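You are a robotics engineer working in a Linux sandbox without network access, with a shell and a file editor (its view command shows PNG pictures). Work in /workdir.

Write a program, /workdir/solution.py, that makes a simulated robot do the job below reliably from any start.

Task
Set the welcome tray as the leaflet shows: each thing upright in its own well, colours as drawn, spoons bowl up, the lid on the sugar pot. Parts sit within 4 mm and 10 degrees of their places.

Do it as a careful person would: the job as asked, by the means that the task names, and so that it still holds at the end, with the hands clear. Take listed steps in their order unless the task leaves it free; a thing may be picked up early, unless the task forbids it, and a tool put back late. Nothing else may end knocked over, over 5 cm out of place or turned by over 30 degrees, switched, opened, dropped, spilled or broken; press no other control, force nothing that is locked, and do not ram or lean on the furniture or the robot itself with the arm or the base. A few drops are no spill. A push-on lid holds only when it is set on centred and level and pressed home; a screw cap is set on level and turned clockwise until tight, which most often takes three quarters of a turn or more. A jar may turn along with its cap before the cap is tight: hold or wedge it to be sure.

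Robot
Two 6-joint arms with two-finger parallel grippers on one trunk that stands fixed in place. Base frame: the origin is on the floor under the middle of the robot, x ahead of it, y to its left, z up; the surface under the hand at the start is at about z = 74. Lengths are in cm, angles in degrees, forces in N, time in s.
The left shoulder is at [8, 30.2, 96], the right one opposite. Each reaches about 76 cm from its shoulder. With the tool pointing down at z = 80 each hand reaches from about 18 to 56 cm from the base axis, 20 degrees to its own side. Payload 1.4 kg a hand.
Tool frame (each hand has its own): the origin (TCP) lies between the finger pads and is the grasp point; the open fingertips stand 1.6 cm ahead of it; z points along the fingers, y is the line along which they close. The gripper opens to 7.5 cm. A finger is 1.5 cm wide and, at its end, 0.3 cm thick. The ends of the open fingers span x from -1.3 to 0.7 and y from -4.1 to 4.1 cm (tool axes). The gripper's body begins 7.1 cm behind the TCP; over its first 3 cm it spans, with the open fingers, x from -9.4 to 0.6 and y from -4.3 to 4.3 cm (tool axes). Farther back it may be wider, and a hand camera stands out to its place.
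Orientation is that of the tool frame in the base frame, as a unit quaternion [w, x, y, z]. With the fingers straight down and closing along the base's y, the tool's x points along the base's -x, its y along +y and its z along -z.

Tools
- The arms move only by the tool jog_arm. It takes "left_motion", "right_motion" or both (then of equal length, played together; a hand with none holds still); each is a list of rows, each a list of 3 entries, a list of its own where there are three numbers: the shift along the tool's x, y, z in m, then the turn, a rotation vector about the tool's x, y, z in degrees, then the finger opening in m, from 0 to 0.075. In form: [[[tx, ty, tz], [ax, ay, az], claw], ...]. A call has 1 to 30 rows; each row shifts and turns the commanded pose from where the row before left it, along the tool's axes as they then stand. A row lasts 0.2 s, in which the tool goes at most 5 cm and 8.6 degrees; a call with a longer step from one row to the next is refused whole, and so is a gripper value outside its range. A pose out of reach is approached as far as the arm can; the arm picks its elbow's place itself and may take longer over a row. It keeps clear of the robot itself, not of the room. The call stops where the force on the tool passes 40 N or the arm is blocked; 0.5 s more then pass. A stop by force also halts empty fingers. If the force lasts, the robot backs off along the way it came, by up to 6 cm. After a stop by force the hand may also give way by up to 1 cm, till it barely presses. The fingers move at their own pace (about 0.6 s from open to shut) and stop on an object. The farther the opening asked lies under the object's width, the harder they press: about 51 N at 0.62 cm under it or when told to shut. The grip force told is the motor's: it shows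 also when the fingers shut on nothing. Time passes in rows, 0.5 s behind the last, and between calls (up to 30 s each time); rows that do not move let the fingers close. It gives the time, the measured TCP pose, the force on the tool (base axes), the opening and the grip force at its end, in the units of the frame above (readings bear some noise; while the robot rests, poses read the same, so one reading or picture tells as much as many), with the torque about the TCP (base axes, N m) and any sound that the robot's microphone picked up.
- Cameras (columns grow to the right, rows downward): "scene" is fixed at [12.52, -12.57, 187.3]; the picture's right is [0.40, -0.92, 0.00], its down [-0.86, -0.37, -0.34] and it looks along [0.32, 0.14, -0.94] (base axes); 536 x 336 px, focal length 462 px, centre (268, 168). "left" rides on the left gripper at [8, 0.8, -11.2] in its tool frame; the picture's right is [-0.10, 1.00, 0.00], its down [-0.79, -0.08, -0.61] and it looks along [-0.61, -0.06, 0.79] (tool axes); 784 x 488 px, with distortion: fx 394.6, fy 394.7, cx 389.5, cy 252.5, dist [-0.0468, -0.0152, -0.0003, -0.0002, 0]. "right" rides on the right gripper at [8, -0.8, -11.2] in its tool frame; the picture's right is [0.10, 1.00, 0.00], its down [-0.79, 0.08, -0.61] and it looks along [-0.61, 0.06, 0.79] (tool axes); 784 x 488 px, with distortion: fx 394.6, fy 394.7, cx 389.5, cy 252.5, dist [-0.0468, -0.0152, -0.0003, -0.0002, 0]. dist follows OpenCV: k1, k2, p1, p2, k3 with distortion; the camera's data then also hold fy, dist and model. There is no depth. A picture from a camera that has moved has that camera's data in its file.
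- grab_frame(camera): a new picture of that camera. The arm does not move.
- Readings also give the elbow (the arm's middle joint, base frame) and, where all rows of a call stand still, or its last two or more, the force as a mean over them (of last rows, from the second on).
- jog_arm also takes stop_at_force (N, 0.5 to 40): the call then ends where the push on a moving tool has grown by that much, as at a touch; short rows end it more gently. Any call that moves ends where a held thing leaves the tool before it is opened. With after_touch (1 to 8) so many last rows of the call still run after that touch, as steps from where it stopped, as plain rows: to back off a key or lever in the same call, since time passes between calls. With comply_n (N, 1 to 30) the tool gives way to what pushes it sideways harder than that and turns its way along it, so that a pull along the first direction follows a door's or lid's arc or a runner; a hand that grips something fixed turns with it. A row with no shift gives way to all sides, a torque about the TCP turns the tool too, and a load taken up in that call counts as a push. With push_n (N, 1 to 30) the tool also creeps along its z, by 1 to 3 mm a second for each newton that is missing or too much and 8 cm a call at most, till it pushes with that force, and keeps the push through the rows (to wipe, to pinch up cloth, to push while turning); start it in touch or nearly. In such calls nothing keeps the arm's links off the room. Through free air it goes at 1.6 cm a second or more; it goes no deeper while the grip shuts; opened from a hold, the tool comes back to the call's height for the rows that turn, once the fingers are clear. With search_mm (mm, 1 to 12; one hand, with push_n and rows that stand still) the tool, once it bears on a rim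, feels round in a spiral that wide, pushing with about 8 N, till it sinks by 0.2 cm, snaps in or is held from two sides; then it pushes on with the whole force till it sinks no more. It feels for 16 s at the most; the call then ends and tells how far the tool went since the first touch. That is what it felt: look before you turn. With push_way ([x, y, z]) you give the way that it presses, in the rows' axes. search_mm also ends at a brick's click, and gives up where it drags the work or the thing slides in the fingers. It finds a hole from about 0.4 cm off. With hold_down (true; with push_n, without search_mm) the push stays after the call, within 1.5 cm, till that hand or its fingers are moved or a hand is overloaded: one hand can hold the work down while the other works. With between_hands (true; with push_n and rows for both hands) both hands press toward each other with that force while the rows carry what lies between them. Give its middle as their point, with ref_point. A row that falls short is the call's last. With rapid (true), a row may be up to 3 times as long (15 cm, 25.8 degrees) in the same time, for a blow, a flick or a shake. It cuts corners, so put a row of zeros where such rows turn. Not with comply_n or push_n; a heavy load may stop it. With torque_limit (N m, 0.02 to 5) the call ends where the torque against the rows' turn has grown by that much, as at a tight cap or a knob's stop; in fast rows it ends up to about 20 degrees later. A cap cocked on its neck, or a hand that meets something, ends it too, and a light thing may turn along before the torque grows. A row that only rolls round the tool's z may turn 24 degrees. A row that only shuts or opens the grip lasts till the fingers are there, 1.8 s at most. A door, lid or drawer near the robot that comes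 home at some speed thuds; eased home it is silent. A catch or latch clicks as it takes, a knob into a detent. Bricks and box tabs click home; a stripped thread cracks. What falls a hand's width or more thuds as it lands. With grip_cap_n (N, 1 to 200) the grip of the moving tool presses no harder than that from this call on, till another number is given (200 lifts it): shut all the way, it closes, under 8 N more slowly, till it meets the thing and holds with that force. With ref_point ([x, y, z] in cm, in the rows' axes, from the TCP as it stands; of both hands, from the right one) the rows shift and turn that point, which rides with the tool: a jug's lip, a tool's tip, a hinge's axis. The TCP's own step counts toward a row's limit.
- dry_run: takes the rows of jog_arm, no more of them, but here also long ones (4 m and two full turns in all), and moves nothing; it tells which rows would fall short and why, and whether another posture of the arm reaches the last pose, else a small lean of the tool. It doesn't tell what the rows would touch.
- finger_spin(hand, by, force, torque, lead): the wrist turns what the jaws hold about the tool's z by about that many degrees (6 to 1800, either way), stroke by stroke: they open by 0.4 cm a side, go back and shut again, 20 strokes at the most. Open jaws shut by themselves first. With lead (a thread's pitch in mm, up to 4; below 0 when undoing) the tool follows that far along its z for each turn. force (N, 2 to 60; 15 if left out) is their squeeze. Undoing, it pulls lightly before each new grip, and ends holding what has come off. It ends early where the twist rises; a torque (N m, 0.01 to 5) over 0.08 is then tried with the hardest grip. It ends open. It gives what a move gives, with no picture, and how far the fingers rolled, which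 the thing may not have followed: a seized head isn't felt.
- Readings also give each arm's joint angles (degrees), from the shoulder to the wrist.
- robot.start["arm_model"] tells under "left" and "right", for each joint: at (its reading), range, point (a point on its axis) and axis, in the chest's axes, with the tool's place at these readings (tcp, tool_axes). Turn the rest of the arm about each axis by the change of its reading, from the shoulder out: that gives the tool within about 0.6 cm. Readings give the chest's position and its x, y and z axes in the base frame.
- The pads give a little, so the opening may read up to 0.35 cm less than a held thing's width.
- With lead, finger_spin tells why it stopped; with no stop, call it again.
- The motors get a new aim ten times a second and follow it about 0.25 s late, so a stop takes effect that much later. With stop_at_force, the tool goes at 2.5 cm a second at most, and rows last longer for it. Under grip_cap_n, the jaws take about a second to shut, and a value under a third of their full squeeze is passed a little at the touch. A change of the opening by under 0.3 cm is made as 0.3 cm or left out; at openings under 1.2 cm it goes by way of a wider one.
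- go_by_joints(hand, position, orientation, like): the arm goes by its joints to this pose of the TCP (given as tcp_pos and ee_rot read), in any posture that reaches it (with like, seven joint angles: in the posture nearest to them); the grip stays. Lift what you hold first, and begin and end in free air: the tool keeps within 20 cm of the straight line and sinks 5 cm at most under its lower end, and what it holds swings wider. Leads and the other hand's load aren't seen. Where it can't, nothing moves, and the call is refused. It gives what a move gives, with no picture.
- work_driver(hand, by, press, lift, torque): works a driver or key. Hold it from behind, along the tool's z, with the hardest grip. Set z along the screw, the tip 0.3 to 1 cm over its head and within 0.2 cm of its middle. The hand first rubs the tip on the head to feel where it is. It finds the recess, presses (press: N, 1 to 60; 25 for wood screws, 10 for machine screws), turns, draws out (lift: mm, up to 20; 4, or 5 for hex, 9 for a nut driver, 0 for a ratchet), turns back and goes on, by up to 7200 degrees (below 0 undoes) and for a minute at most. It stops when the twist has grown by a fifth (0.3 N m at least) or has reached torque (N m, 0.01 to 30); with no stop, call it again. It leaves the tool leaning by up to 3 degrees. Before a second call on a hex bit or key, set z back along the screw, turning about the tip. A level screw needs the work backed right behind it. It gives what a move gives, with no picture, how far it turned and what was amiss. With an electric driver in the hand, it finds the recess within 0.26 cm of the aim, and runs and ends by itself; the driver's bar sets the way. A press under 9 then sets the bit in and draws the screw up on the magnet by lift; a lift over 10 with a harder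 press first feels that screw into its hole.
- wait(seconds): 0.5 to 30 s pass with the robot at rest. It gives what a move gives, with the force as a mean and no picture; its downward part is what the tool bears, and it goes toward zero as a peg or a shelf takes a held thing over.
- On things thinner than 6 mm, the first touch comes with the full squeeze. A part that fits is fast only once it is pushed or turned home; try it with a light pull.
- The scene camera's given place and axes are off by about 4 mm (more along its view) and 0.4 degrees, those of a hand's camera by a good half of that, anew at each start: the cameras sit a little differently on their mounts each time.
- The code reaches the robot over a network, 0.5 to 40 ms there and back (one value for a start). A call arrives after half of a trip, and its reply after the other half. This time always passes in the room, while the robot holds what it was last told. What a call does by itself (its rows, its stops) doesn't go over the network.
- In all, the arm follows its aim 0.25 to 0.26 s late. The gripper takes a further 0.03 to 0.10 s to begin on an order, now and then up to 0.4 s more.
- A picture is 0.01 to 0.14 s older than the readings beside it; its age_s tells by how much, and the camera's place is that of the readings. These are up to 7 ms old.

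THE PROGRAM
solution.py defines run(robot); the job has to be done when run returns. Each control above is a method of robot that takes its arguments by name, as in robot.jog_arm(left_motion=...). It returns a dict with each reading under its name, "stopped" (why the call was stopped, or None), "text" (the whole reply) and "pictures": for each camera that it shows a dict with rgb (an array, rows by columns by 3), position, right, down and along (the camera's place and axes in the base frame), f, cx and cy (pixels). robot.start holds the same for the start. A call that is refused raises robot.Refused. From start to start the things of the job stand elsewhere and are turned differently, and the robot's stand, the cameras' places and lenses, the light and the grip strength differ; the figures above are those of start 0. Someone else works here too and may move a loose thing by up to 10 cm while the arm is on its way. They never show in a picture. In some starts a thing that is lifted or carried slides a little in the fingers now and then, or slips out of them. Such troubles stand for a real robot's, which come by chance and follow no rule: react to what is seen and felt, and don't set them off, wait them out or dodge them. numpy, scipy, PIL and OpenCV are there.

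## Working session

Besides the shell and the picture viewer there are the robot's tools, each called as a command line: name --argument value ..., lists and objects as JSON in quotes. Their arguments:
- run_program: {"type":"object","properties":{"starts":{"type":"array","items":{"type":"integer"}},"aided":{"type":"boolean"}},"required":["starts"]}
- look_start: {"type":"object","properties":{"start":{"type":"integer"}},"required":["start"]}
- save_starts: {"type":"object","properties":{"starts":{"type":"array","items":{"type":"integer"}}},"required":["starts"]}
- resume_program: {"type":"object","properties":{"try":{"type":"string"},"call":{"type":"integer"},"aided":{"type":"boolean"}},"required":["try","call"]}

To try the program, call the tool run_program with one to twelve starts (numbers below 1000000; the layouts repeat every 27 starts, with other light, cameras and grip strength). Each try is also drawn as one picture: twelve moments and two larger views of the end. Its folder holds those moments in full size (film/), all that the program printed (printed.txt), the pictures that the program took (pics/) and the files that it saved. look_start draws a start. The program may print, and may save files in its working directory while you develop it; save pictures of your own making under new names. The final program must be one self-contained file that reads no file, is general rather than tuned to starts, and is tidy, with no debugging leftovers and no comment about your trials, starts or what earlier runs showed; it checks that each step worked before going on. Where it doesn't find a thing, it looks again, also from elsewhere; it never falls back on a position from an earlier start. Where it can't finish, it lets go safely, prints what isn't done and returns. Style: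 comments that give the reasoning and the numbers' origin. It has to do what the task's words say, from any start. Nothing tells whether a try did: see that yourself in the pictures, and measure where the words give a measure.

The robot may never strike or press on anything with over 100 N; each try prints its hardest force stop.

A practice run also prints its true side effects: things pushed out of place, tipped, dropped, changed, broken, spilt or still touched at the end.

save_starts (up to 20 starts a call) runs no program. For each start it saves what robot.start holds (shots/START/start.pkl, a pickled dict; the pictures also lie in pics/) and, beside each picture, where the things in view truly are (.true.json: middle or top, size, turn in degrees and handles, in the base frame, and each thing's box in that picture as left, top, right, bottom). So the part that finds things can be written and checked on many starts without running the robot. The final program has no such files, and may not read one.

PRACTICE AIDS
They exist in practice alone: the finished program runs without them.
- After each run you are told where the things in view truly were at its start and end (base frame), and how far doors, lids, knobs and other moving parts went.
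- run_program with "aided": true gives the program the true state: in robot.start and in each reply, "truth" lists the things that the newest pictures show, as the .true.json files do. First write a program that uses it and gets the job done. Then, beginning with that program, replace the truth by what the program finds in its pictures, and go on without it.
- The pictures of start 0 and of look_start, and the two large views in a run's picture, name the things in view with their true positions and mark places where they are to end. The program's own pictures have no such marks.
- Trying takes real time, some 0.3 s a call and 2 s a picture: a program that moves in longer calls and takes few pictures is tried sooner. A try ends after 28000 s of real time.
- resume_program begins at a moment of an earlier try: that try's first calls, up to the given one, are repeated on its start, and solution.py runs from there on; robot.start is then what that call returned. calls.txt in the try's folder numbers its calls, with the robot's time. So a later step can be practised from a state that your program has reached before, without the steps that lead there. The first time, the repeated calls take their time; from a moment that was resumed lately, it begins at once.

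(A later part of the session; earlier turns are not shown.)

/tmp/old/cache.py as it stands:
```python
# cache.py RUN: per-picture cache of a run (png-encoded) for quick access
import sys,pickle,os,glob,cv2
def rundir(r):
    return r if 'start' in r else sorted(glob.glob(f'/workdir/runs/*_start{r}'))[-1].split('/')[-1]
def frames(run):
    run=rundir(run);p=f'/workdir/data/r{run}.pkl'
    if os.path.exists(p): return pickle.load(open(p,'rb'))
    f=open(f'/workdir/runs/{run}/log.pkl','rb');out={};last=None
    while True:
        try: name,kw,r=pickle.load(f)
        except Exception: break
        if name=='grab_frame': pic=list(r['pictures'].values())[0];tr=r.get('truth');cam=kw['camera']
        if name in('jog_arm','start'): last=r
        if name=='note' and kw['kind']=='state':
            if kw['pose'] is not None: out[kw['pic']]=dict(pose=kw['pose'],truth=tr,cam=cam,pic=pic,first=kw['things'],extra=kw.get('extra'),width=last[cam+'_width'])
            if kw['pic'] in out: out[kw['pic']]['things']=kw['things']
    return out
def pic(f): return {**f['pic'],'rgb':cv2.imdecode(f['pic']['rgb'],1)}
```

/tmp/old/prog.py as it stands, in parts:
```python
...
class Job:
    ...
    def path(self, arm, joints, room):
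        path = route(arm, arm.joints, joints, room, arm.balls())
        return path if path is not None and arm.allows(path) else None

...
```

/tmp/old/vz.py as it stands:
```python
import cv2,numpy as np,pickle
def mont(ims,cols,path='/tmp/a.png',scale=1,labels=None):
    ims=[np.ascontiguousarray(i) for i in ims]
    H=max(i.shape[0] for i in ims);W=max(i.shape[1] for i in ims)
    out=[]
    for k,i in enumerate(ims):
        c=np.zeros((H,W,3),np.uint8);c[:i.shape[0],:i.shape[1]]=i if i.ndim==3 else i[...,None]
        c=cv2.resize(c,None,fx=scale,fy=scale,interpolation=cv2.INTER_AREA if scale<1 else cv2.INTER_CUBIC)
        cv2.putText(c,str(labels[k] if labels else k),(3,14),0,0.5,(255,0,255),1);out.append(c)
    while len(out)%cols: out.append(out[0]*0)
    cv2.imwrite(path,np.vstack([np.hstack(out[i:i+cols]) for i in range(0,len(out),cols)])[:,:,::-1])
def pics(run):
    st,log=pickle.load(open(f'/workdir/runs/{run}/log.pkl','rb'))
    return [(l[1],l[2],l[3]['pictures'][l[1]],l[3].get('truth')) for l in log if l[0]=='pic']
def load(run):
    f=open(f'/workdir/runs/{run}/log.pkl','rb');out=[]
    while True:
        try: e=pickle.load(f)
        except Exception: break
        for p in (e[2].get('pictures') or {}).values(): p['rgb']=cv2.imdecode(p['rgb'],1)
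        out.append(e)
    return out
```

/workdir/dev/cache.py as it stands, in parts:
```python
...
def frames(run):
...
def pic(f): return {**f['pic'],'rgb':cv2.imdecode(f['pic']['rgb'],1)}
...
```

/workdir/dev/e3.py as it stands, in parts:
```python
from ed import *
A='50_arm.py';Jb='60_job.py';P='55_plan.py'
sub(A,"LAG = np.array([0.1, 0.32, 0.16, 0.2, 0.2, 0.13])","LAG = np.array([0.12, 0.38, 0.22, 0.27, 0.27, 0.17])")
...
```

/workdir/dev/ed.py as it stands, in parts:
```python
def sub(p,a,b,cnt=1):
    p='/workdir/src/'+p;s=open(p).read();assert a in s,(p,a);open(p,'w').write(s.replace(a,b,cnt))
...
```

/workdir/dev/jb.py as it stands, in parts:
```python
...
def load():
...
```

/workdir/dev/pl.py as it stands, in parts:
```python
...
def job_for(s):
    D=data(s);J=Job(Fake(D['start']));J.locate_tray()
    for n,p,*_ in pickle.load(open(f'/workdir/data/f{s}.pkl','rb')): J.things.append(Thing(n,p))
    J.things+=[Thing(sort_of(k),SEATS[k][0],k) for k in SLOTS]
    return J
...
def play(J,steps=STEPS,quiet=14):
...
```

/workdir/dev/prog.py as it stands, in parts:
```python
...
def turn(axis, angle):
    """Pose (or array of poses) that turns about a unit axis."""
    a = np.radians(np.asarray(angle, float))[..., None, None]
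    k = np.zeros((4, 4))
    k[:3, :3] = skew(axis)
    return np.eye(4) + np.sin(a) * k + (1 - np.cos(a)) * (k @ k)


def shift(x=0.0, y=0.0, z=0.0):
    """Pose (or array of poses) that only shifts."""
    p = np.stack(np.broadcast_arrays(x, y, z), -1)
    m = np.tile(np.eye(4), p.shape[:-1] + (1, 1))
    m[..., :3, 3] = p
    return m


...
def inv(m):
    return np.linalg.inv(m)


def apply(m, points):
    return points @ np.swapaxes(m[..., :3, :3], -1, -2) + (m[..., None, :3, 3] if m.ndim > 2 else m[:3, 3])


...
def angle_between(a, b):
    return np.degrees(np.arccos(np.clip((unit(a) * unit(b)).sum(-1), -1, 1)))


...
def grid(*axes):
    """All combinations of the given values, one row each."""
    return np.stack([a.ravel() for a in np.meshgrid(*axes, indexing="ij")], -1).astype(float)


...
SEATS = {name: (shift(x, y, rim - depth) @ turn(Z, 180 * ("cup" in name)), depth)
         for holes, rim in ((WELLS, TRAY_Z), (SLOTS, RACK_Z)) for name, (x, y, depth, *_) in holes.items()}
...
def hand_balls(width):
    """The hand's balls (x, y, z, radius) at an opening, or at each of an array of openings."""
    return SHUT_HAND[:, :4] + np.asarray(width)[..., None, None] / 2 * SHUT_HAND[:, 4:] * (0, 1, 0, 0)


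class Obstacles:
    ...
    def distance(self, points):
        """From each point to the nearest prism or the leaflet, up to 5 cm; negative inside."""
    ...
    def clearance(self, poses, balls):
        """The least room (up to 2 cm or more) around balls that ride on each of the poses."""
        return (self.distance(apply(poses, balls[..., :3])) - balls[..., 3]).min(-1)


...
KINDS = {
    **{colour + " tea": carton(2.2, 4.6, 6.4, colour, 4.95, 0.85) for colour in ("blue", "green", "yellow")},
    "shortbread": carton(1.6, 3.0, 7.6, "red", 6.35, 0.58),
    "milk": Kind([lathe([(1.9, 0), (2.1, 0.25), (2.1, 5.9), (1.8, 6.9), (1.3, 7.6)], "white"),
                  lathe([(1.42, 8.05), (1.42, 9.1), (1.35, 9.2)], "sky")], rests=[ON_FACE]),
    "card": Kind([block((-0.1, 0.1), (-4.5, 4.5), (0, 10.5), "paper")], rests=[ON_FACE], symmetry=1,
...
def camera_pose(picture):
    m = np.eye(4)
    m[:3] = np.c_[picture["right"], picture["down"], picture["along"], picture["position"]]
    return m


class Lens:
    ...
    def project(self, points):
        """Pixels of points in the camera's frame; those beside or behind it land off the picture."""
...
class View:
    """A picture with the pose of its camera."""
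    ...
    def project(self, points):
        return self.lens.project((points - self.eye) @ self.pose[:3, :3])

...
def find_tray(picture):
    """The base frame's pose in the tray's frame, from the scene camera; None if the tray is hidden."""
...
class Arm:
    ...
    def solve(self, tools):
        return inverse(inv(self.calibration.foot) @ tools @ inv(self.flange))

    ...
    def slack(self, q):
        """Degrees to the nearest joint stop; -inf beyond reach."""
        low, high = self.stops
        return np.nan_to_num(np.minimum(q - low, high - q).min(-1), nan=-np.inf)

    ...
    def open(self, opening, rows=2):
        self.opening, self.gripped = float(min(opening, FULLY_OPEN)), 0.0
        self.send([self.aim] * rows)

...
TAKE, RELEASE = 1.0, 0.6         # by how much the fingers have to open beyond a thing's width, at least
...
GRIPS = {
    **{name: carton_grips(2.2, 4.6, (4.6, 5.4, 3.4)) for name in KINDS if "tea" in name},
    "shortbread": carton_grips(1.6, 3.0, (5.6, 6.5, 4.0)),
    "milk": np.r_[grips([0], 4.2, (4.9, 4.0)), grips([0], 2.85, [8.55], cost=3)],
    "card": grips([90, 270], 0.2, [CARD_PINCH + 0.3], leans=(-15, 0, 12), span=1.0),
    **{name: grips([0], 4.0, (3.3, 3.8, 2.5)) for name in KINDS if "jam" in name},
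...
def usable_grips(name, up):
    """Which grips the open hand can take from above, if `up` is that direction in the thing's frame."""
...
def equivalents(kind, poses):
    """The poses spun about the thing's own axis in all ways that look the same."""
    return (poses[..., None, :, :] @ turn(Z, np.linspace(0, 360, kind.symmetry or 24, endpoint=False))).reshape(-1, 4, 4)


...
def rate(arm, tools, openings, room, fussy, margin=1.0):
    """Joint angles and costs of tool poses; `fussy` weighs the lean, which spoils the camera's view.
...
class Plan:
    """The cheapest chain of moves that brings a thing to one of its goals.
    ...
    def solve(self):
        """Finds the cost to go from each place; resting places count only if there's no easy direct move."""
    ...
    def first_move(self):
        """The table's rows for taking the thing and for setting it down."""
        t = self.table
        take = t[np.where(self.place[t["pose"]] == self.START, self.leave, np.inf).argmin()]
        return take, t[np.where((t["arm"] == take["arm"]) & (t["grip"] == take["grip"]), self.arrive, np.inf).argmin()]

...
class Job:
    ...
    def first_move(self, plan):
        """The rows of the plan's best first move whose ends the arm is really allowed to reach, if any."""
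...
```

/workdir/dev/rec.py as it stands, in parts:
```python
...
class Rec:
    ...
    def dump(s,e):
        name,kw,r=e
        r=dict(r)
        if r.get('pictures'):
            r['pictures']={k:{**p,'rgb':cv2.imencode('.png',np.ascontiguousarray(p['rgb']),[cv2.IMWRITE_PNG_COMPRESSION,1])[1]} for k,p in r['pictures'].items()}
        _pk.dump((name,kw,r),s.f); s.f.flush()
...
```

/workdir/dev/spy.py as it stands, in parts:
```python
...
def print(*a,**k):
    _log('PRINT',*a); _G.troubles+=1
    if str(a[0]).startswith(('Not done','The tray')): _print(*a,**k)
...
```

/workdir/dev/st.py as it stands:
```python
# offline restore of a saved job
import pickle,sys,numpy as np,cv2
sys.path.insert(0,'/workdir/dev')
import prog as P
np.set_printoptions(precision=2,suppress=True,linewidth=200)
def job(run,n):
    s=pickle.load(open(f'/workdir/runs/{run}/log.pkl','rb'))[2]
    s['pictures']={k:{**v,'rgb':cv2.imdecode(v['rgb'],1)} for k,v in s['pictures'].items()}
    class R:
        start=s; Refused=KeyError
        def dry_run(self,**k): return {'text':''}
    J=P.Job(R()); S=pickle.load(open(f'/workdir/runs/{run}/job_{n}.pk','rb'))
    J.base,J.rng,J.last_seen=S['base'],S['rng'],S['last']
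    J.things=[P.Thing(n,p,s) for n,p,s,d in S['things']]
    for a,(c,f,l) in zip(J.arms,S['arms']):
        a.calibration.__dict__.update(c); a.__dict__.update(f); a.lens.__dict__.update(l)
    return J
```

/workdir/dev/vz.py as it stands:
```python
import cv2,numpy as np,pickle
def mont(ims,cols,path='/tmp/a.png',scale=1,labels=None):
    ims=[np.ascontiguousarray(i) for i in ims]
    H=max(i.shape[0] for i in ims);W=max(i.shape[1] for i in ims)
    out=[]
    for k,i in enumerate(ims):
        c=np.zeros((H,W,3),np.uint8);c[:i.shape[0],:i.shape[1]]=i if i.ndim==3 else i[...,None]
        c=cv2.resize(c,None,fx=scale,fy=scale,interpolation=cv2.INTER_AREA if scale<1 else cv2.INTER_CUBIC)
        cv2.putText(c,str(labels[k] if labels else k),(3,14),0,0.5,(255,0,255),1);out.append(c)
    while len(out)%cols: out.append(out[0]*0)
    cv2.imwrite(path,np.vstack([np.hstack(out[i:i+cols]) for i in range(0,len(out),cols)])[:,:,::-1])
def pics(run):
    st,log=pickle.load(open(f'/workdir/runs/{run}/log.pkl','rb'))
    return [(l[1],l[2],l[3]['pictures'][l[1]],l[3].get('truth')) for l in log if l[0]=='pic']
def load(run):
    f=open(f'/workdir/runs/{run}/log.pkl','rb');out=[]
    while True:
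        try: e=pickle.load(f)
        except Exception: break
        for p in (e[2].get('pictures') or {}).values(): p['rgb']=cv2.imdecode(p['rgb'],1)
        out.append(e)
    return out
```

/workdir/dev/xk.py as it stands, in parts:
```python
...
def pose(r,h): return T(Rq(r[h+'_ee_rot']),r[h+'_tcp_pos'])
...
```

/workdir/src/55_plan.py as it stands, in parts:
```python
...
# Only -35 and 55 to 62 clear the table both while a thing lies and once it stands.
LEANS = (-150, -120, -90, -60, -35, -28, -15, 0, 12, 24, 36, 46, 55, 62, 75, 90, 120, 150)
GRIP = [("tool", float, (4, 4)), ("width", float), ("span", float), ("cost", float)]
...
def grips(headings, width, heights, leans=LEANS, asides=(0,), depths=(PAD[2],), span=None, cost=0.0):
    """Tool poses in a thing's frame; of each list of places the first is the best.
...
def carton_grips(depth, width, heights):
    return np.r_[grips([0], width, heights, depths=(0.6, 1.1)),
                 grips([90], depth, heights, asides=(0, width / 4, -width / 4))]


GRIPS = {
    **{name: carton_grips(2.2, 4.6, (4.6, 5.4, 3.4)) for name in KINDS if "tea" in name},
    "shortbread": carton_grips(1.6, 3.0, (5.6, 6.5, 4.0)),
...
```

```bash
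cd /workdir/dev; export OMP_NUM_THREADS=1; cat > /tmp/t.py <<'E'
import sys;sys.path.insert(0,'/workdir/dev')
from st import *
from prog import *
def why(J,th,step):
    print(th.name,th.centre,'base',apply(inv(J.base),th.centre),'axis',th.pose[:3,2],'x',th.pose[:3,0])
    room=J.room(th);G=GRIPS[th.name]
    poses=equivalents(th.kind,th.pose)
    us=np.array([usable_grips(th.name,tuple((p[2,:3]*25).round()+0.0)) for p in poses])
    pi,gi=np.nonzero(us);tools=poses[pi]@G['tool'][gi];op=G['span'][gi]+TAKE
    print('usable',len(pi))
    for a in J.arms:
        q=a.solve(tools);sl=a.slack(q);gap=room.clearance(tools,hand_balls(op));_,c=rate(a,tools,op,room,np.ones(len(tools)))
        print(a.name,'slack ok',(sl>1.5).sum(),'gap ok',(gap>.17).sum(),'both',np.isfinite(c).sum())
        for k in np.argsort(-np.minimum(sl/10,gap))[:8]:
            b=hand_balls(op[k]);d=room.distance(apply(tools[k],b[:,:3]))-b[:,3]
            print('   ',q[k].round(),f'slack {sl[k]:.1f} gap {gap[k]:.2f} c {c[k]:.1f} ball',b[d.argmin()],apply(tools[k],b[d.argmin(),:3]),'toolz',tools[k][:3,2],'lean',angle_between(-G['tool'][gi[k]][:3,2],Z).round(),G['width'][gi[k]])
    p=Plan(th,[SEATS[step][0]],step,J.arms,room,[]);print('cost',p.cost)
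    if np.isfinite(p.cost):
        print(p.first_move()); print('first_move',J.first_move(p))
J=job('034_start7',1272);why(J,[t for t in J.things if t.name=='teal capsule' and not t.seat][0],'teal capsule 2')
J=job('034_start15',120);why(J,[t for t in J.things if t.name=='green tea'][0],'green tea')
E
python /tmp/t.py; grep -B3 -A3 "REFUSED" ../runs/034_start7/log.txt | head -20
```

```text
teal capsule [-24.45  35.04  75.64] base [19.71 27.44 75.64] axis [-0.99 -0.14  0.1 ] x [-0.12  0.08 -0.99]
usable 510
right slack ok 132 gap ok 12 both 0
    [  69.   69.  -35.   41.   49. -120.] slack -5.9 gap -0.54 c inf ball [-9.6 -2.3 -5.   0. ] [-29.13  30.39  85.69] toolz [-0.63  0.42 -0.65] lean 120.0 3.4
    [  69.   70.  -37.   43.   49. -121.] slack -6.6 gap -0.57 c inf ball [0.7 2.6 1.6 0. ] [-24.63  33.4   73.43] toolz [-0.63  0.42 -0.65] lean 120.0 3.4
    [  68.   71.  -39.   44.   49. -122.] slack -7.3 gap -0.62 c inf ball [0.7 2.6 1.6 0. ] [-24.14  33.47  73.38] toolz [-0.63  0.42 -0.65] lean 120.0 3.4
    [ 72.  80. -63.  56.  15.  67.] slack -7.6 gap 0.05 c inf ball [  8.3  -0.8 -12.    1.8] [-32.03  28.55  88.55] toolz [-0.15  0.34 -0.93] lean 90.0 3.4
    [  70.   70.  -35.   40.   48. -120.] slack -5.3 gap -0.86 c inf ball [-9.6 -2.3 -5.   0. ] [-29.44  30.6   85.37] toolz [-0.63  0.42 -0.65] lean 120.0 3.4
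    [  69.   71.  -37.   42.   49. -120.] slack -6.0 gap -0.89 c inf ball [0.7 2.6 1.6 0. ] [-24.95  33.61  73.11] toolz [-0.63  0.42 -0.65] lean 120.0 3.4
    [  69.   72.  -39.   43.   49. -121.] slack -6.7 gap -0.94 c inf ball [0.7 2.6 1.6 0. ] [-24.46  33.68  73.06] toolz [-0.63  0.42 -0.65] lean 120.0 3.4
    [ 72.  81. -65.  57.  15.  67.] slack -9.7 gap -0.41 c inf ball [  8.3  -0.8 -12.    1.8] [-32.1   28.72  88.09] toolz [-0.15  0.34 -0.93] lean 90.0 3.4
left slack ok 173 gap ok 12 both 12
    [-12.  10.  64.  25.   3. -19.] slack 20.3 gap 0.99 c 1.1 ball [-0.4 -2.6  1.6  0. ] [-25.17  32.38  74.99] toolz [-0.12  0.08 -0.99] lean 90.0 3.4
    [-11.  11.  63.  25.   3. -19.] slack 21.4 gap 0.94 c 1.1 ball [-0.4 -2.6  1.6  0. ] [-24.67  32.44  74.94] toolz [-0.12  0.08 -0.99] lean 90.0 3.4
    [-11.  12.  62.  25.   3. -18.] slack 22.4 gap 0.88 c 1.2 ball [-0.4 -2.6  1.6  0. ] [-24.18  32.51  74.88] toolz [-0.12  0.08 -0.99] lean 90.0 3.4
    [  3.   8.  67.  21. -10.  -5.] slack 17.3 gap 0.83 c 1.5 ball [-0.4  2.6  1.6  0. ] [-25.87  37.35  74.83] toolz [-0.08 -0.17 -0.98] lean 90.0 3.4
    [  3.   9.  66.  21. -10.  -5.] slack 18.4 gap 0.78 c 1.6 ball [-0.4  2.6  1.6  0. ] [-25.38  37.42  74.78] toolz [-0.08 -0.17 -0.98] lean 90.0 3.4
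    [  3.  10.  65.  21. -10.  -5.] slack 19.5 gap 0.73 c 1.6 ball [-0.4  2.6  1.6  0. ] [-24.89  37.49  74.73] toolz [-0.08 -0.17 -0.98] lean 90.0 3.4
    [-11.  11.  64.  23.   3. -19.] slack 19.9 gap 0.49 c 2.3 ball [-0.4 -2.6  1.6  0. ] [-25.22  32.42  74.49] toolz [-0.12  0.08 -0.99] lean 90.0 3.4
    [-11.  12.  63.  23.   3. -19.] slack 20.9 gap 0.44 c 2.5 ball [-0.4 -2.6  1.6  0. ] [-24.73  32.49  74.44] toolz [-0.12  0.08 -0.99] lean 90.0 3.4
cost 33.94940996558825
(np.void((1, 12, 13, [-11.543530371717884, 10.068114823325988, 63.68203485922217, 24.59011387776691, 3.1158499274962086, -19.479519656928737], 1.0595742879808614), dtype=[('arm', '<i8'), ('pose', '<i8'), ('grip', '<i8'), ('joints', '<f8', (6,)), ('cost', '<f8')]), np.void((1, 4764, 13, [-10.307812056128961, 39.32643500091321, 11.515140819794553, 36.27330593726256, 7.58414870087365, 72.18402844741101], 0.7597333600440714), dtype=[('arm', '<i8'), ('pose', '<i8'), ('grip', '<i8'), ('joints', '<f8', (6,)), ('cost', '<f8')]))
first_move (np.void((1, 12, 13, [-11.543530371717884, 10.068114823325988, 63.68203485922217, 24.59011387776691, 3.1158499274962086, -19.479519656928737], 1.0595742879808614), dtype=[('arm', '<i8'), ('pose', '<i8'), ('grip', '<i8'), ('joints', '<f8', (6,)), ('cost', '<f8')]), np.void((1, 4764, 13, [-10.307812056128961, 39.32643500091321, 11.515140819794553, 36.27330593726256, 7.58414870087365, 72.18402844741101], 0.7597333600440714), dtype=[('arm', '<i8'), ('pose', '<i8'), ('grip', '<i8'), ('joints', '<f8', (6,)), ('cost', '<f8')]))
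green tea [13.14 48.37 75.09] base [56.62 41.31 75.09] axis [ 0.11  0.99 -0.  ] x [-0. -0. -1.]
usable 102
right slack ok 0 gap ok 10 both 0
    [ 60.  nan  nan  nan -23.  -6.] slack -inf gap -6.94 c inf ball [-9.6 -5.2 -5.   0. ] [19.32 56.54 67.06] toolz [-0.11 -0.97 -0.21] lean 12.0 4.6
    [ 60.  nan  nan  nan -23.  -6.] slack -inf gap -6.83 c inf ball [-9.6 -5.2 -5.   0. ] [19.37 57.03 67.17] toolz [-0.11 -0.97 -0.21] lean 12.0 4.6
    [ 60.  nan  nan  nan -23.  -6.] slack -inf gap -6.94 c inf ball [-9.6 -5.2 -5.   0. ] [19.41 57.33 67.06] toolz [-0.11 -0.97 -0.21] lean 12.0 4.6
    [ 60.  nan  nan  nan -23.  -6.] slack -inf gap -6.83 c inf ball [-9.6 -5.2 -5.   0. ] [19.47 57.82 67.17] toolz [-0.11 -0.97 -0.21] lean 12.0 4.6
    [ 60.  nan  nan  nan -23.  -6.] slack -inf gap -6.94 c inf ball [-9.6 -5.2 -5.   0. ] [19.18 55.35 67.06] toolz [-0.11 -0.97 -0.21] lean 12.0 4.6
    [ 60.  nan  nan  nan -23.  -6.] slack -inf gap -6.83 c inf ball [-9.6 -5.2 -5.   0. ] [19.24 55.83 67.17] toolz [-0.11 -0.97 -0.21] lean 12.0 4.6
    [ 60.  nan  nan  nan -21. -11.] slack -inf gap -5.22 c inf ball [-9.6 -5.2 -5.   0. ] [19.49 58.04 68.78] toolz [-0.11 -0.91 -0.41] lean 24.0 4.6
    [ 60.  nan  nan  nan -21. -11.] slack -inf gap -5.01 c inf ball [-9.6 -5.2 -5.   0. ] [19.54 58.49 68.99] toolz [-0.11 -0.91 -0.41] lean 24.0 4.6
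left slack ok 34 gap ok 10 both 0
    [ 19.  74. -53.  69.  -0. -65.] slack 1.9 gap 0.26 c inf ball [ 0.7 -5.2 -5.   0. ] [18.36 48.26 81.19] toolz [-0. -0. -1.] lean 90.0 4.6
    [ 19.  74. -53.  69.  -0. -65.] slack 2.4 gap 0.09 c inf ball [-0.4 -3.1  1.6  0. ] [16.4  49.6  74.09] toolz [-0. -0. -1.] lean 90.0 4.6
    [ 19.  76. -57.  71.  -0. -64.] slack -1.6 gap 0.09 c inf ball [-0.4 -3.1  1.6  0. ] [16.49 50.39 74.09] toolz [-0. -0. -1.] lean 90.0 4.6
    [ 19.  76. -57.  72.  -0. -64.] slack -2.2 gap 0.59 c inf ball [-0.4 -3.1  1.6  0. ] [16.49 50.39 74.59] toolz [-0. -0. -1.] lean 90.0 4.6
    [ 11.  64. -33.  59.   0. 107.] slack 7.6 gap -0.67 c inf ball [-3.23  3.86 -2.3   0.  ] [16.88 47.09 78.49] toolz [-0. -0. -1.] lean 90.0 4.6
    [ 17.  72. -48.  67.  -0. -66.] slack 6.8 gap -0.73 c inf ball [ 0.7  -3.5  -1.45  0.  ] [16.53 47.27 77.64] toolz [-0. -0. -1.] lean 90.0 4.6
    [ 10.  63. -31.  59.  -0. 106.] slack 8.5 gap -0.76 c inf ball [-2.7   3.5  -1.45  0.  ] [16.49 46.87 77.64] toolz [-0. -0. -1.] lean 90.0 4.6
    [ 17.  72. -48.  66.  -0. -66.] slack 7.2 gap -0.82 c inf ball [ 0.7  -4.25 -3.2   0.  ] [17.28 47.18 78.89] toolz [-0. -0. -1.] lean 90.0 4.6
cost inf
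1270   pic 294 left 128/0.74 d0.00,0.02
1270   confirm gold capsule True gold capsule 2 c0.69 s0.83 d0.08 [-7.5   5.15 77.7 ] err[-0.05  0.08  0.  ] tilt 1/0
1272 ===== teal capsule 2 cpu 261
1273   REFUSED left [-11.54  10.07  63.68  24.59   3.12 -19.48] [-25.7   34.75  76.87]
1274   REFUSED left [ 2.99  8.16 66.72 21.1  -9.84 -5.03] [-25.74  35.04  76.86]
1274 PRINT teal capsule 2: nothing found that can be moved there
1274 SEARCH ['teal capsule']
1277   pic 295 left 176/0.80 d0.03,0.06
--
1286   confirm card True  c0.20 s0.54 d0.04  
1286   RECONSIDERED teal capsule s0.55 c0.49 t84 h14 -> s0.68 c0.53 t84 h-168
1286 SEARCHED, missing []
1287   REFUSED left [ -4.93   8.14  65.71  22.4   -2.93 -16.64] [-25.69  34.56  76.88]
1288   REFUSED left [-18.05  14.29  60.02  28.58   8.75 -30.07] [-25.63  34.28  76.85]
1289   REFUSED left [ 10.03   8.91  67.92  19.49 -16.21  -1.76] [-25.75  34.84  76.84]
1289 PRINT teal capsule 2: nothing found that can be moved there
1289 ABORT
1289 END cpu 282
```

```bash
cd /workdir/dev; cat rec.py; python - <<'E'
import pickle
f=open('/workdir/runs/034_start7/log.pkl','rb')
while True:
    try: n,kw,r=pickle.load(f)
    except Exception: break
    if n=='dry_run' and 'fall short' in r['text']: print(r['text'][:700]);print()
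E
grep -h REFUSED ../runs/03[3-7]*/log.txt | cut -c1-120
```

```text
import pickle as _pk, time as _tm
class Rec:
    """dev: logs every call"""
    def __init__(s, robot):
        s.r=robot; s.start=robot.start; s.Refused=robot.Refused; s.f=open('log.pkl','wb'); s.n=0
        s.dump(('start',{},robot.start)); s.truth=robot.start.get('truth')
    def dump(s,e):
        name,kw,r=e
        r=dict(r)
        if r.get('pictures'):
            r['pictures']={k:{**p,'rgb':cv2.imencode('.png',np.ascontiguousarray(p['rgb']),[cv2.IMWRITE_PNG_COMPRESSION,1])[1]} for k,p in r['pictures'].items()}
        _pk.dump((name,kw,r),s.f); s.f.flush()
    def note(s,name,**kw): s.dump(('note',dict(kind=name,**kw),{}))
    def __getattr__(s,name):
        f=getattr(s.r,name)
        def g(**kw):
            r=f(**kw); s.n+=1; s.dump((name,kw,r))
            if r.get('truth'): s.truth=r['truth']
            return r
        return g
left hand would fall short: row 15, 16, 17 (row 15: the arm would meet the robot's body; short by 0.8 cm and 2.0 degrees; no clear posture reaches the last pose from here; it does with the tool turned by [-11.0, 9.0, 2.0] degrees about the base axes)

left hand would fall short: row 15, 16, 17 (row 15: the arm would meet the robot's body; short by 1.4 cm and 4.0 degrees; no clear posture reaches the last pose from here; it does with the tool turned by [-12.0, 9.0, 0.0] degrees about the base axes)

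left hand would fall short: row 14, 15, 16, 17, 18, 19, 20, 21 (row 14: the arm would meet the robot's body; short by 0.7 cm and 0.0 degrees; no clear posture reaches the last pose from here; it does with the tool turned by [-12.0, 9.0, 1.0] degrees about the base axes)

left hand would fall short: row 17, 18, 19, 20, 21, 22 (row 17: the arm would meet the robot's body; short by 1.4 cm and 0.0 degrees; another posture of the arm reaches the last pose)

left hand would fall short: row 14, 15, 16, 17, 18, 19, 20, 21, 22 (row 14: the arm would meet the robot's body; short by 1.6 cm and 0.0 degrees; no clear posture reaches the last pose from here; it does with the tool turned by [-12.0, 8.0, -2.0] degrees about the base axes)

 186   REFUSED left [-66.39  52.18 -19.28  62.2   35.24 -98.12] [-17.03  -6.66  80.17]
 629   REFUSED left [-64.4   19.52  12.98  34.74  36.62 -66.32] [-16.6   -2.67  90.47]
 910   REFUSED right [52.47 23.25 41.66 29.78  4.6  47.56] [-25.29  13.9   76.89]
1015   REFUSED right [ 63.99  27.1   51.98 -40.61 -41.84  28.8 ] [-10.47  23.35  80.25]
1016   REFUSED right [ 67.4   29.6   40.59 -16.58 -54.84  48.67] [-10.5   23.58  80.25]
1166   REFUSED right [10.81 -2.4  69.12 19.86 19.89 55.57] [-22.97   4.3   80.05]
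 328   REFUSED left [-59.4   34.76 -18.45  76.84  35.47 -94.89] [-15.06   4.34  93.13]
 821   REFUSED left [ -77.02   37.31  -19.21   77.83   35.66 -102.21] [-20.69  -1.68  91.36]
1187   REFUSED right [ 70.37  47.85   7.78  45.88 -22.99 -99.2 ] [-25.01   8.89  76.83]
1188   REFUSED right [ 69.6   38.85  24.02  24.25 -21.04 -98.18] [-25.06   8.62  76.87]
1273   REFUSED left [-11.54  10.07  63.68  24.59   3.12 -19.48] [-25.7   34.75  76.87]
1274   REFUSED left [ 2.99  8.16 66.72 21.1  -9.84 -5.03] [-25.74  35.04  76.86]
1287   REFUSED left [ -4.93   8.14  65.71  22.4   -2.93 -16.64] [-25.69  34.56  76.88]
1288   REFUSED left [-18.05  14.29  60.02  28.58   8.75 -30.07] [-25.63  34.28  76.85]
1289   REFUSED left [ 10.03   8.91  67.92  19.49 -16.21  -1.76] [-25.75  34.84  76.84]
 142   REFUSED left [50.    3.88  8.38 67.74  0.    0.  ] [-19.39  74.9   99.14]
```

```bash
cd /workdir/dev; export OMP_NUM_THREADS=1; cat > /tmp/t.py <<'E'
import sys;sys.path.insert(0,'/workdir/dev')
from prog import *
from cache import frames,pic
import vz
ims=[];lab=[]
for run,c in (('034_start15',(14,46,76)),('037_start21',(9,47,76))):
    F=frames(run);sc=[]
    for k,f in F.items():
        if k>45: break
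        v=View(pic(f),f['pose']);l=(np.array(c)-v.eye)@v.pose[:3,:3];u=v.project(np.array(c,float))
        if l[2]>0 and 80<u[0]<700 and 60<u[1]<400: sc.append((np.linalg.norm(l),k))
    for _,k in sorted(sc)[:2]:
        f=F[k];v=View(pic(f),f['pose']);im=v.rgb.copy()
        pts=np.array([(13.5+(z-74)*.577,y,z) for y in (-3,48) for z in np.arange(74,92,.5)]+[(13.5,y,74) for y in np.arange(-3,48,.5)])
        for p in v.project(pts): cv2.circle(im,tuple(int(x) for x in p),1,(255,0,255),-1)
        ims.append(im);lab.append(f'{run} {k}')
vz.mont(ims,2,labels=lab)
E
python /tmp/t.py
```

```text
(no output)
```

View /tmp/a.png

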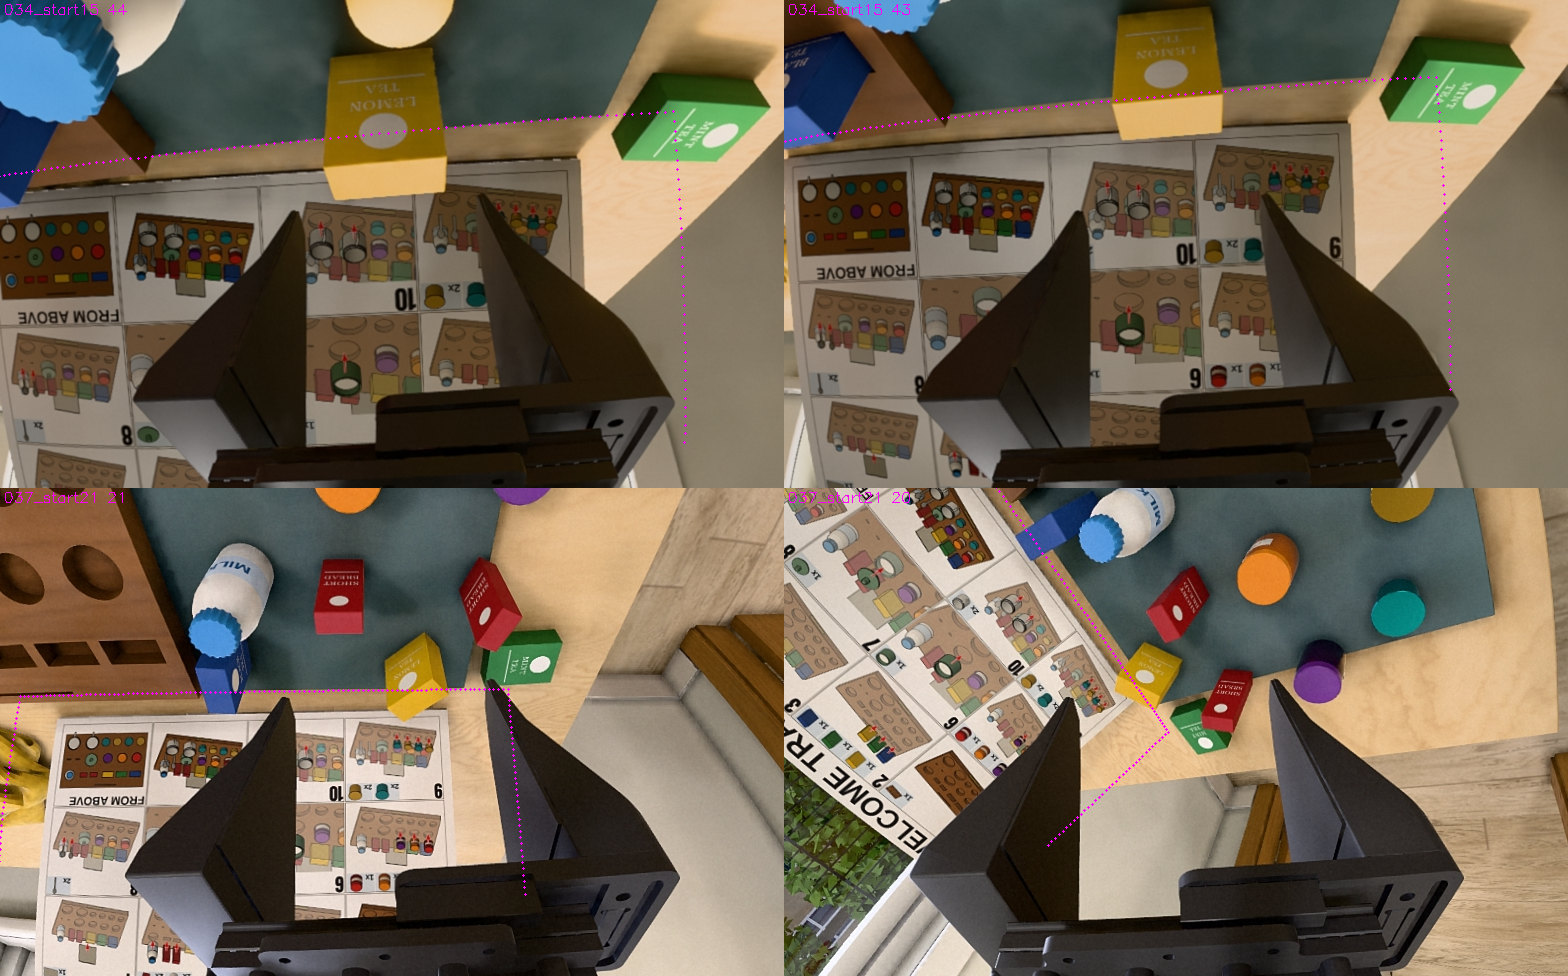

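```bash
cd /workdir/dev; export OMP_NUM_THREADS=1; cat > /tmp/t.py <<'E'
import sys;sys.path.insert(0,'/workdir/dev')
from prog import *
import vz,pickle
ims=[];lab=[]
for s in range(27):
    st=pickle.load(open(f'/workdir/shots/{s}/start.pkl','rb'));p=st['pictures']['scene'];b=find_tray(p)
    if b is None: continue
    pickle.dump(b,open(f'/workdir/data/base{s}.pkl','wb'))
    v=View(p,b@camera_pose(p));xs=np.arange(30,5,-1/6);ys=np.arange(58,-12,-1/6)
    u=v.project(grid(xs,ys,[74.])).reshape(len(xs),len(ys),2).astype(np.float32)
    im=cv2.remap(np.ascontiguousarray(p['rgb']),u[...,0],u[...,1],cv2.INTER_CUBIC)
    for x in (14,16,18): im[int((30-x)*6),::4]=(255,0,255)
    for y in (0,40,44,48): im[::4,int((58-y)*6)]=(255,0,255)
    ims.append(im);lab.append(str(s))
vz.mont(ims,4,labels=lab)
E
python /tmp/t.py
```

```text
(no output)
```

View /tmp/a.png

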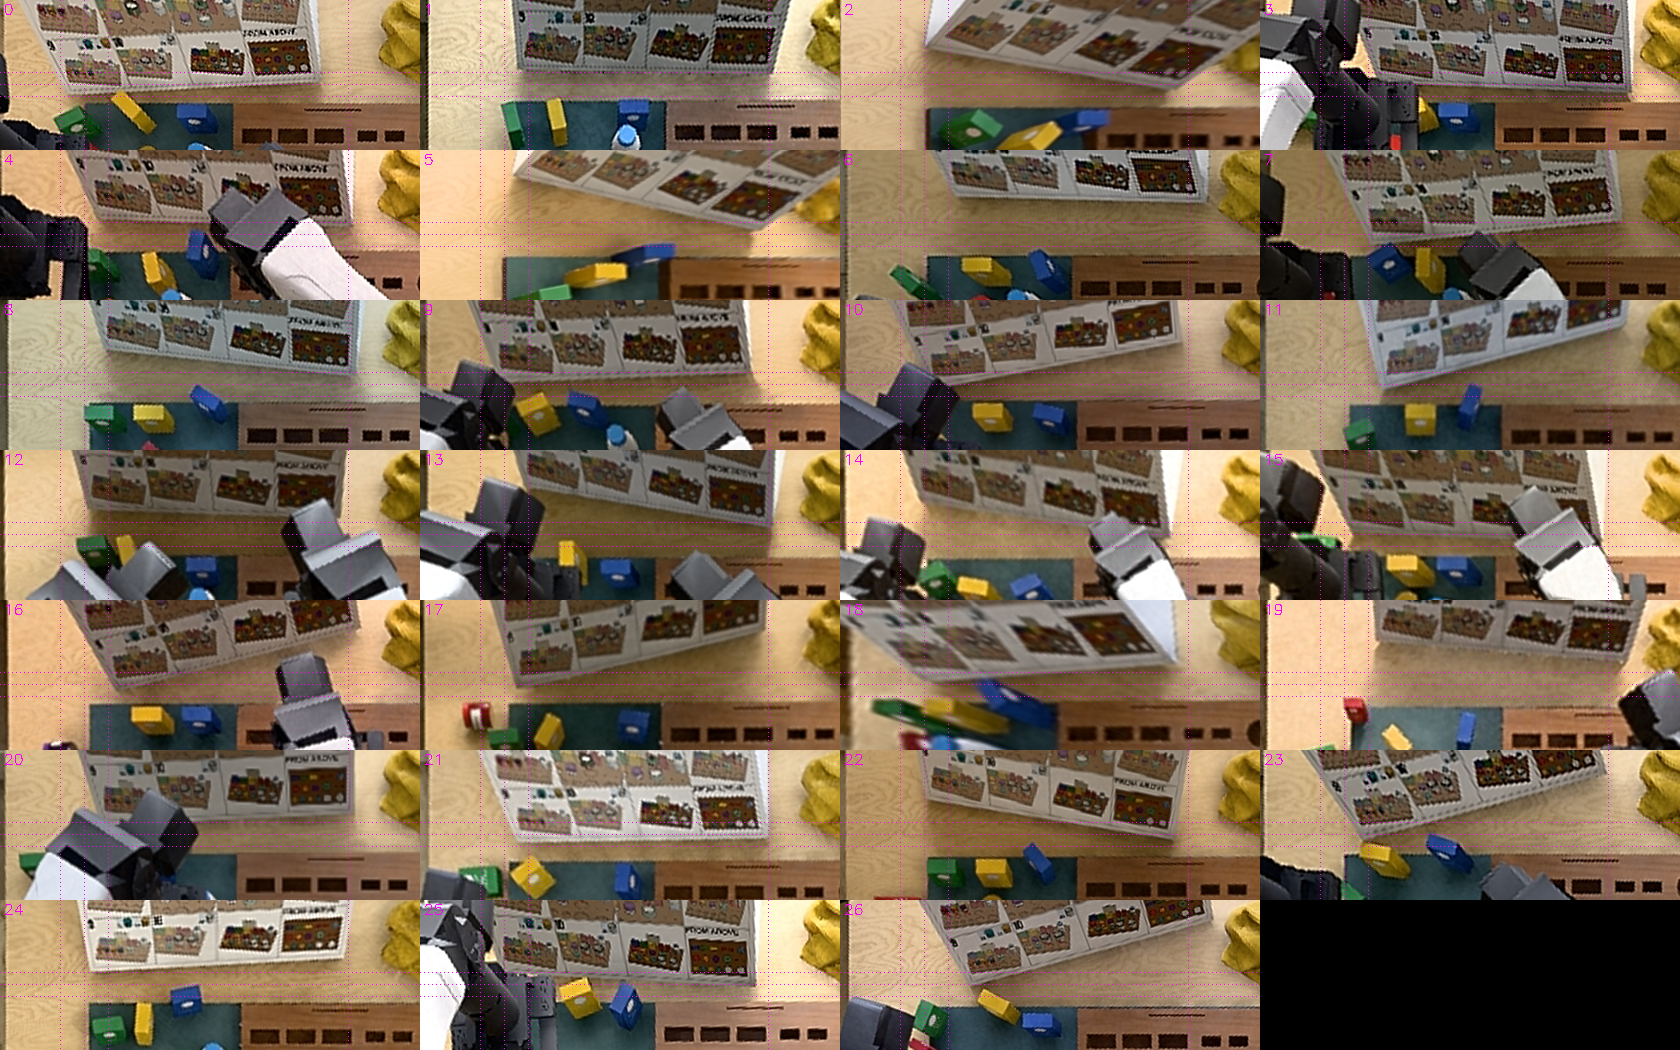

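```bash
cd /workdir/dev; export OMP_NUM_THREADS=1; cat > /tmp/e1.py <<'E'
from ed import *
sub('55_plan.py','LEANS = (-150, -120, -90, -60, -35, -28, -15, 0, 12, 24, 36, 46, 55, 62, 75, 90, 120, 150)','LEANS = (-150, -120, -105, -90, -75, -60, -35, -28, -15, 0, 12, 24, 36, 46, 55, 62, 75, 90, 105, 120, 150)')
sub('55_plan.py','''GRIPS = {
    **{name: carton_grips(2.2, 4.6, (4.6, 5.4, 3.4)) for name in KINDS if "tea" in name},''','''def endwise_grips(length, asides):
    """Grips on a carton's top and bottom, for when it lies crosswise where only a slanting hand reaches."""
    crosswise = grips([0], length, asides, leans=np.arange(-165, 181, 15), depths=(0.6, 1.1), cost=3)
    crosswise["tool"] = shift(z=length / 2) @ turn(X, 90) @ crosswise["tool"]
    return crosswise


GRIPS = {
    **{name: np.r_[carton_grips(2.2, 4.6, (4.6, 5.4, 3.4)), endwise_grips(6.4, (0, 1, -1))] for name in KINDS if "tea" in name},''')
E
PYTHONPATH=.:$PYTHONPATH python /tmp/e1.py; python build.py rec spy; cat > pl2.py <<'E'
# offline planning test from saved jobs / found layouts
from pl import *
import st
for a in sys.argv[1:]:
    if ':' in a: r,n=a.split(':');J=st.job(r,n)
    else: J=job_for(int(a))
    t0=time.time();o=play(J,quiet=24);print(a,J.base[:2,3],f'{time.time()-t0:.0f}s',o,flush=True)
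E
(python pl2.py 1 3 4 6 7 9 12 13 > /tmp/o1 2>&1 &  python pl2.py 15 16 17 19 034_start18:$(ls ../runs/034_start18/job_8*.pk | head -1 | grep -oP 'job_\K\d+') 037_start21:84 037_start24:84 > /tmp/o2 2>&1; wait); cat /tmp/o1 /tmp/o2; ls ../runs/034_start18 ../runs/037_start21
```

```text
1 [-47.28  17.06] 21s shortbread 2: L-35>55[34] R24>24[11] | card: R-15>-15[25] | gold capsule 2: L-6>-6[33] L-38>46[21] 
3 [-43.01   2.6 ] 12s green tea: L30>30[32] R-35>55[21] | shortbread 2: L-35>55[27] 
4 [-42.72   1.33] 21s shortbread 2: L-28>62[29] 
6 [-53.24   2.29] 24s blue tea: L36>36[24] L24>24[11] | shortbread 2: L24>24[24] R36>36[14] | card: R0>-0[44] | teal capsule 2: L-22>62[28] 
7 [-44.33   7.68] 32s shortbread 2: L-35>55[27] | teal capsule 2: IMPOSSIBLE(start 22 goal 410)
9 [-53.86  12.8 ] 5s yellow tea: L36>36[26] R36>36[15] | shortbread 2: L-35>55[36] R24>24[13] | card: R0>0[45] 
12 [-43.87  21.99] 21s teal capsule 2: R-29>55[25] 
13 [-43.59   7.56] 22s shortbread 2: L-35>55[29] R24>24[11] 
15 [-43.82   7.52] 30s green tea: L30>30[60] L-28>62[36] L24>24[11] | gold capsule 2: R41>-36[43] L56>-28[22] 
16 [-44.19  23.06] 10s shortbread 2: L-35>55[33] R0>0[11] 
17 [-54.06   7.46] 29s green tea: L24>24[29] L46>46[18] | yellow tea: L24>24[26] R36>36[15] | card: R12>12[45] | red jam: IMPOSSIBLE(start 0 goal 160)| teal capsule 2: R-22>62[26] 
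19 [-43.39  18.09] 28s green tea: L-35>55[26] | shortbread 2: none| cup 2: R-31>-30[50] R-35>55[29] R24>24[11] 
034_start18:84 [-53.14  12.54] 8s yellow tea: L24>24[25] R24>24[14] | card: R0>0[39] 
037_start21:84 [-53.1   8.4] 14s green tea: L30>30[66] R0>-0[40] R-35>55[26] | yellow tea: L36>36[27] R36>36[15] | card: R12>12[43] 
037_start24:84 [-53.28  17.47] 18s green tea: L24>24[27] R36>36[15] | yellow tea: L24>24[25] R24>24[14] | card: R-15>-15[46] 
../runs/034_start18:
calls.txt
film
film.png
job_121.pk
job_156.pk
job_225.pk
job_262.pk
job_333.pk
job_369.pk
job_426.pk
job_84.pk
log.pkl
log.txt
pics
printed.txt
solution.py

../runs/037_start21:
calls.txt
film
film.png
job_84.pk
log.pkl
log.txt
pics
printed.txt
solution.py
```

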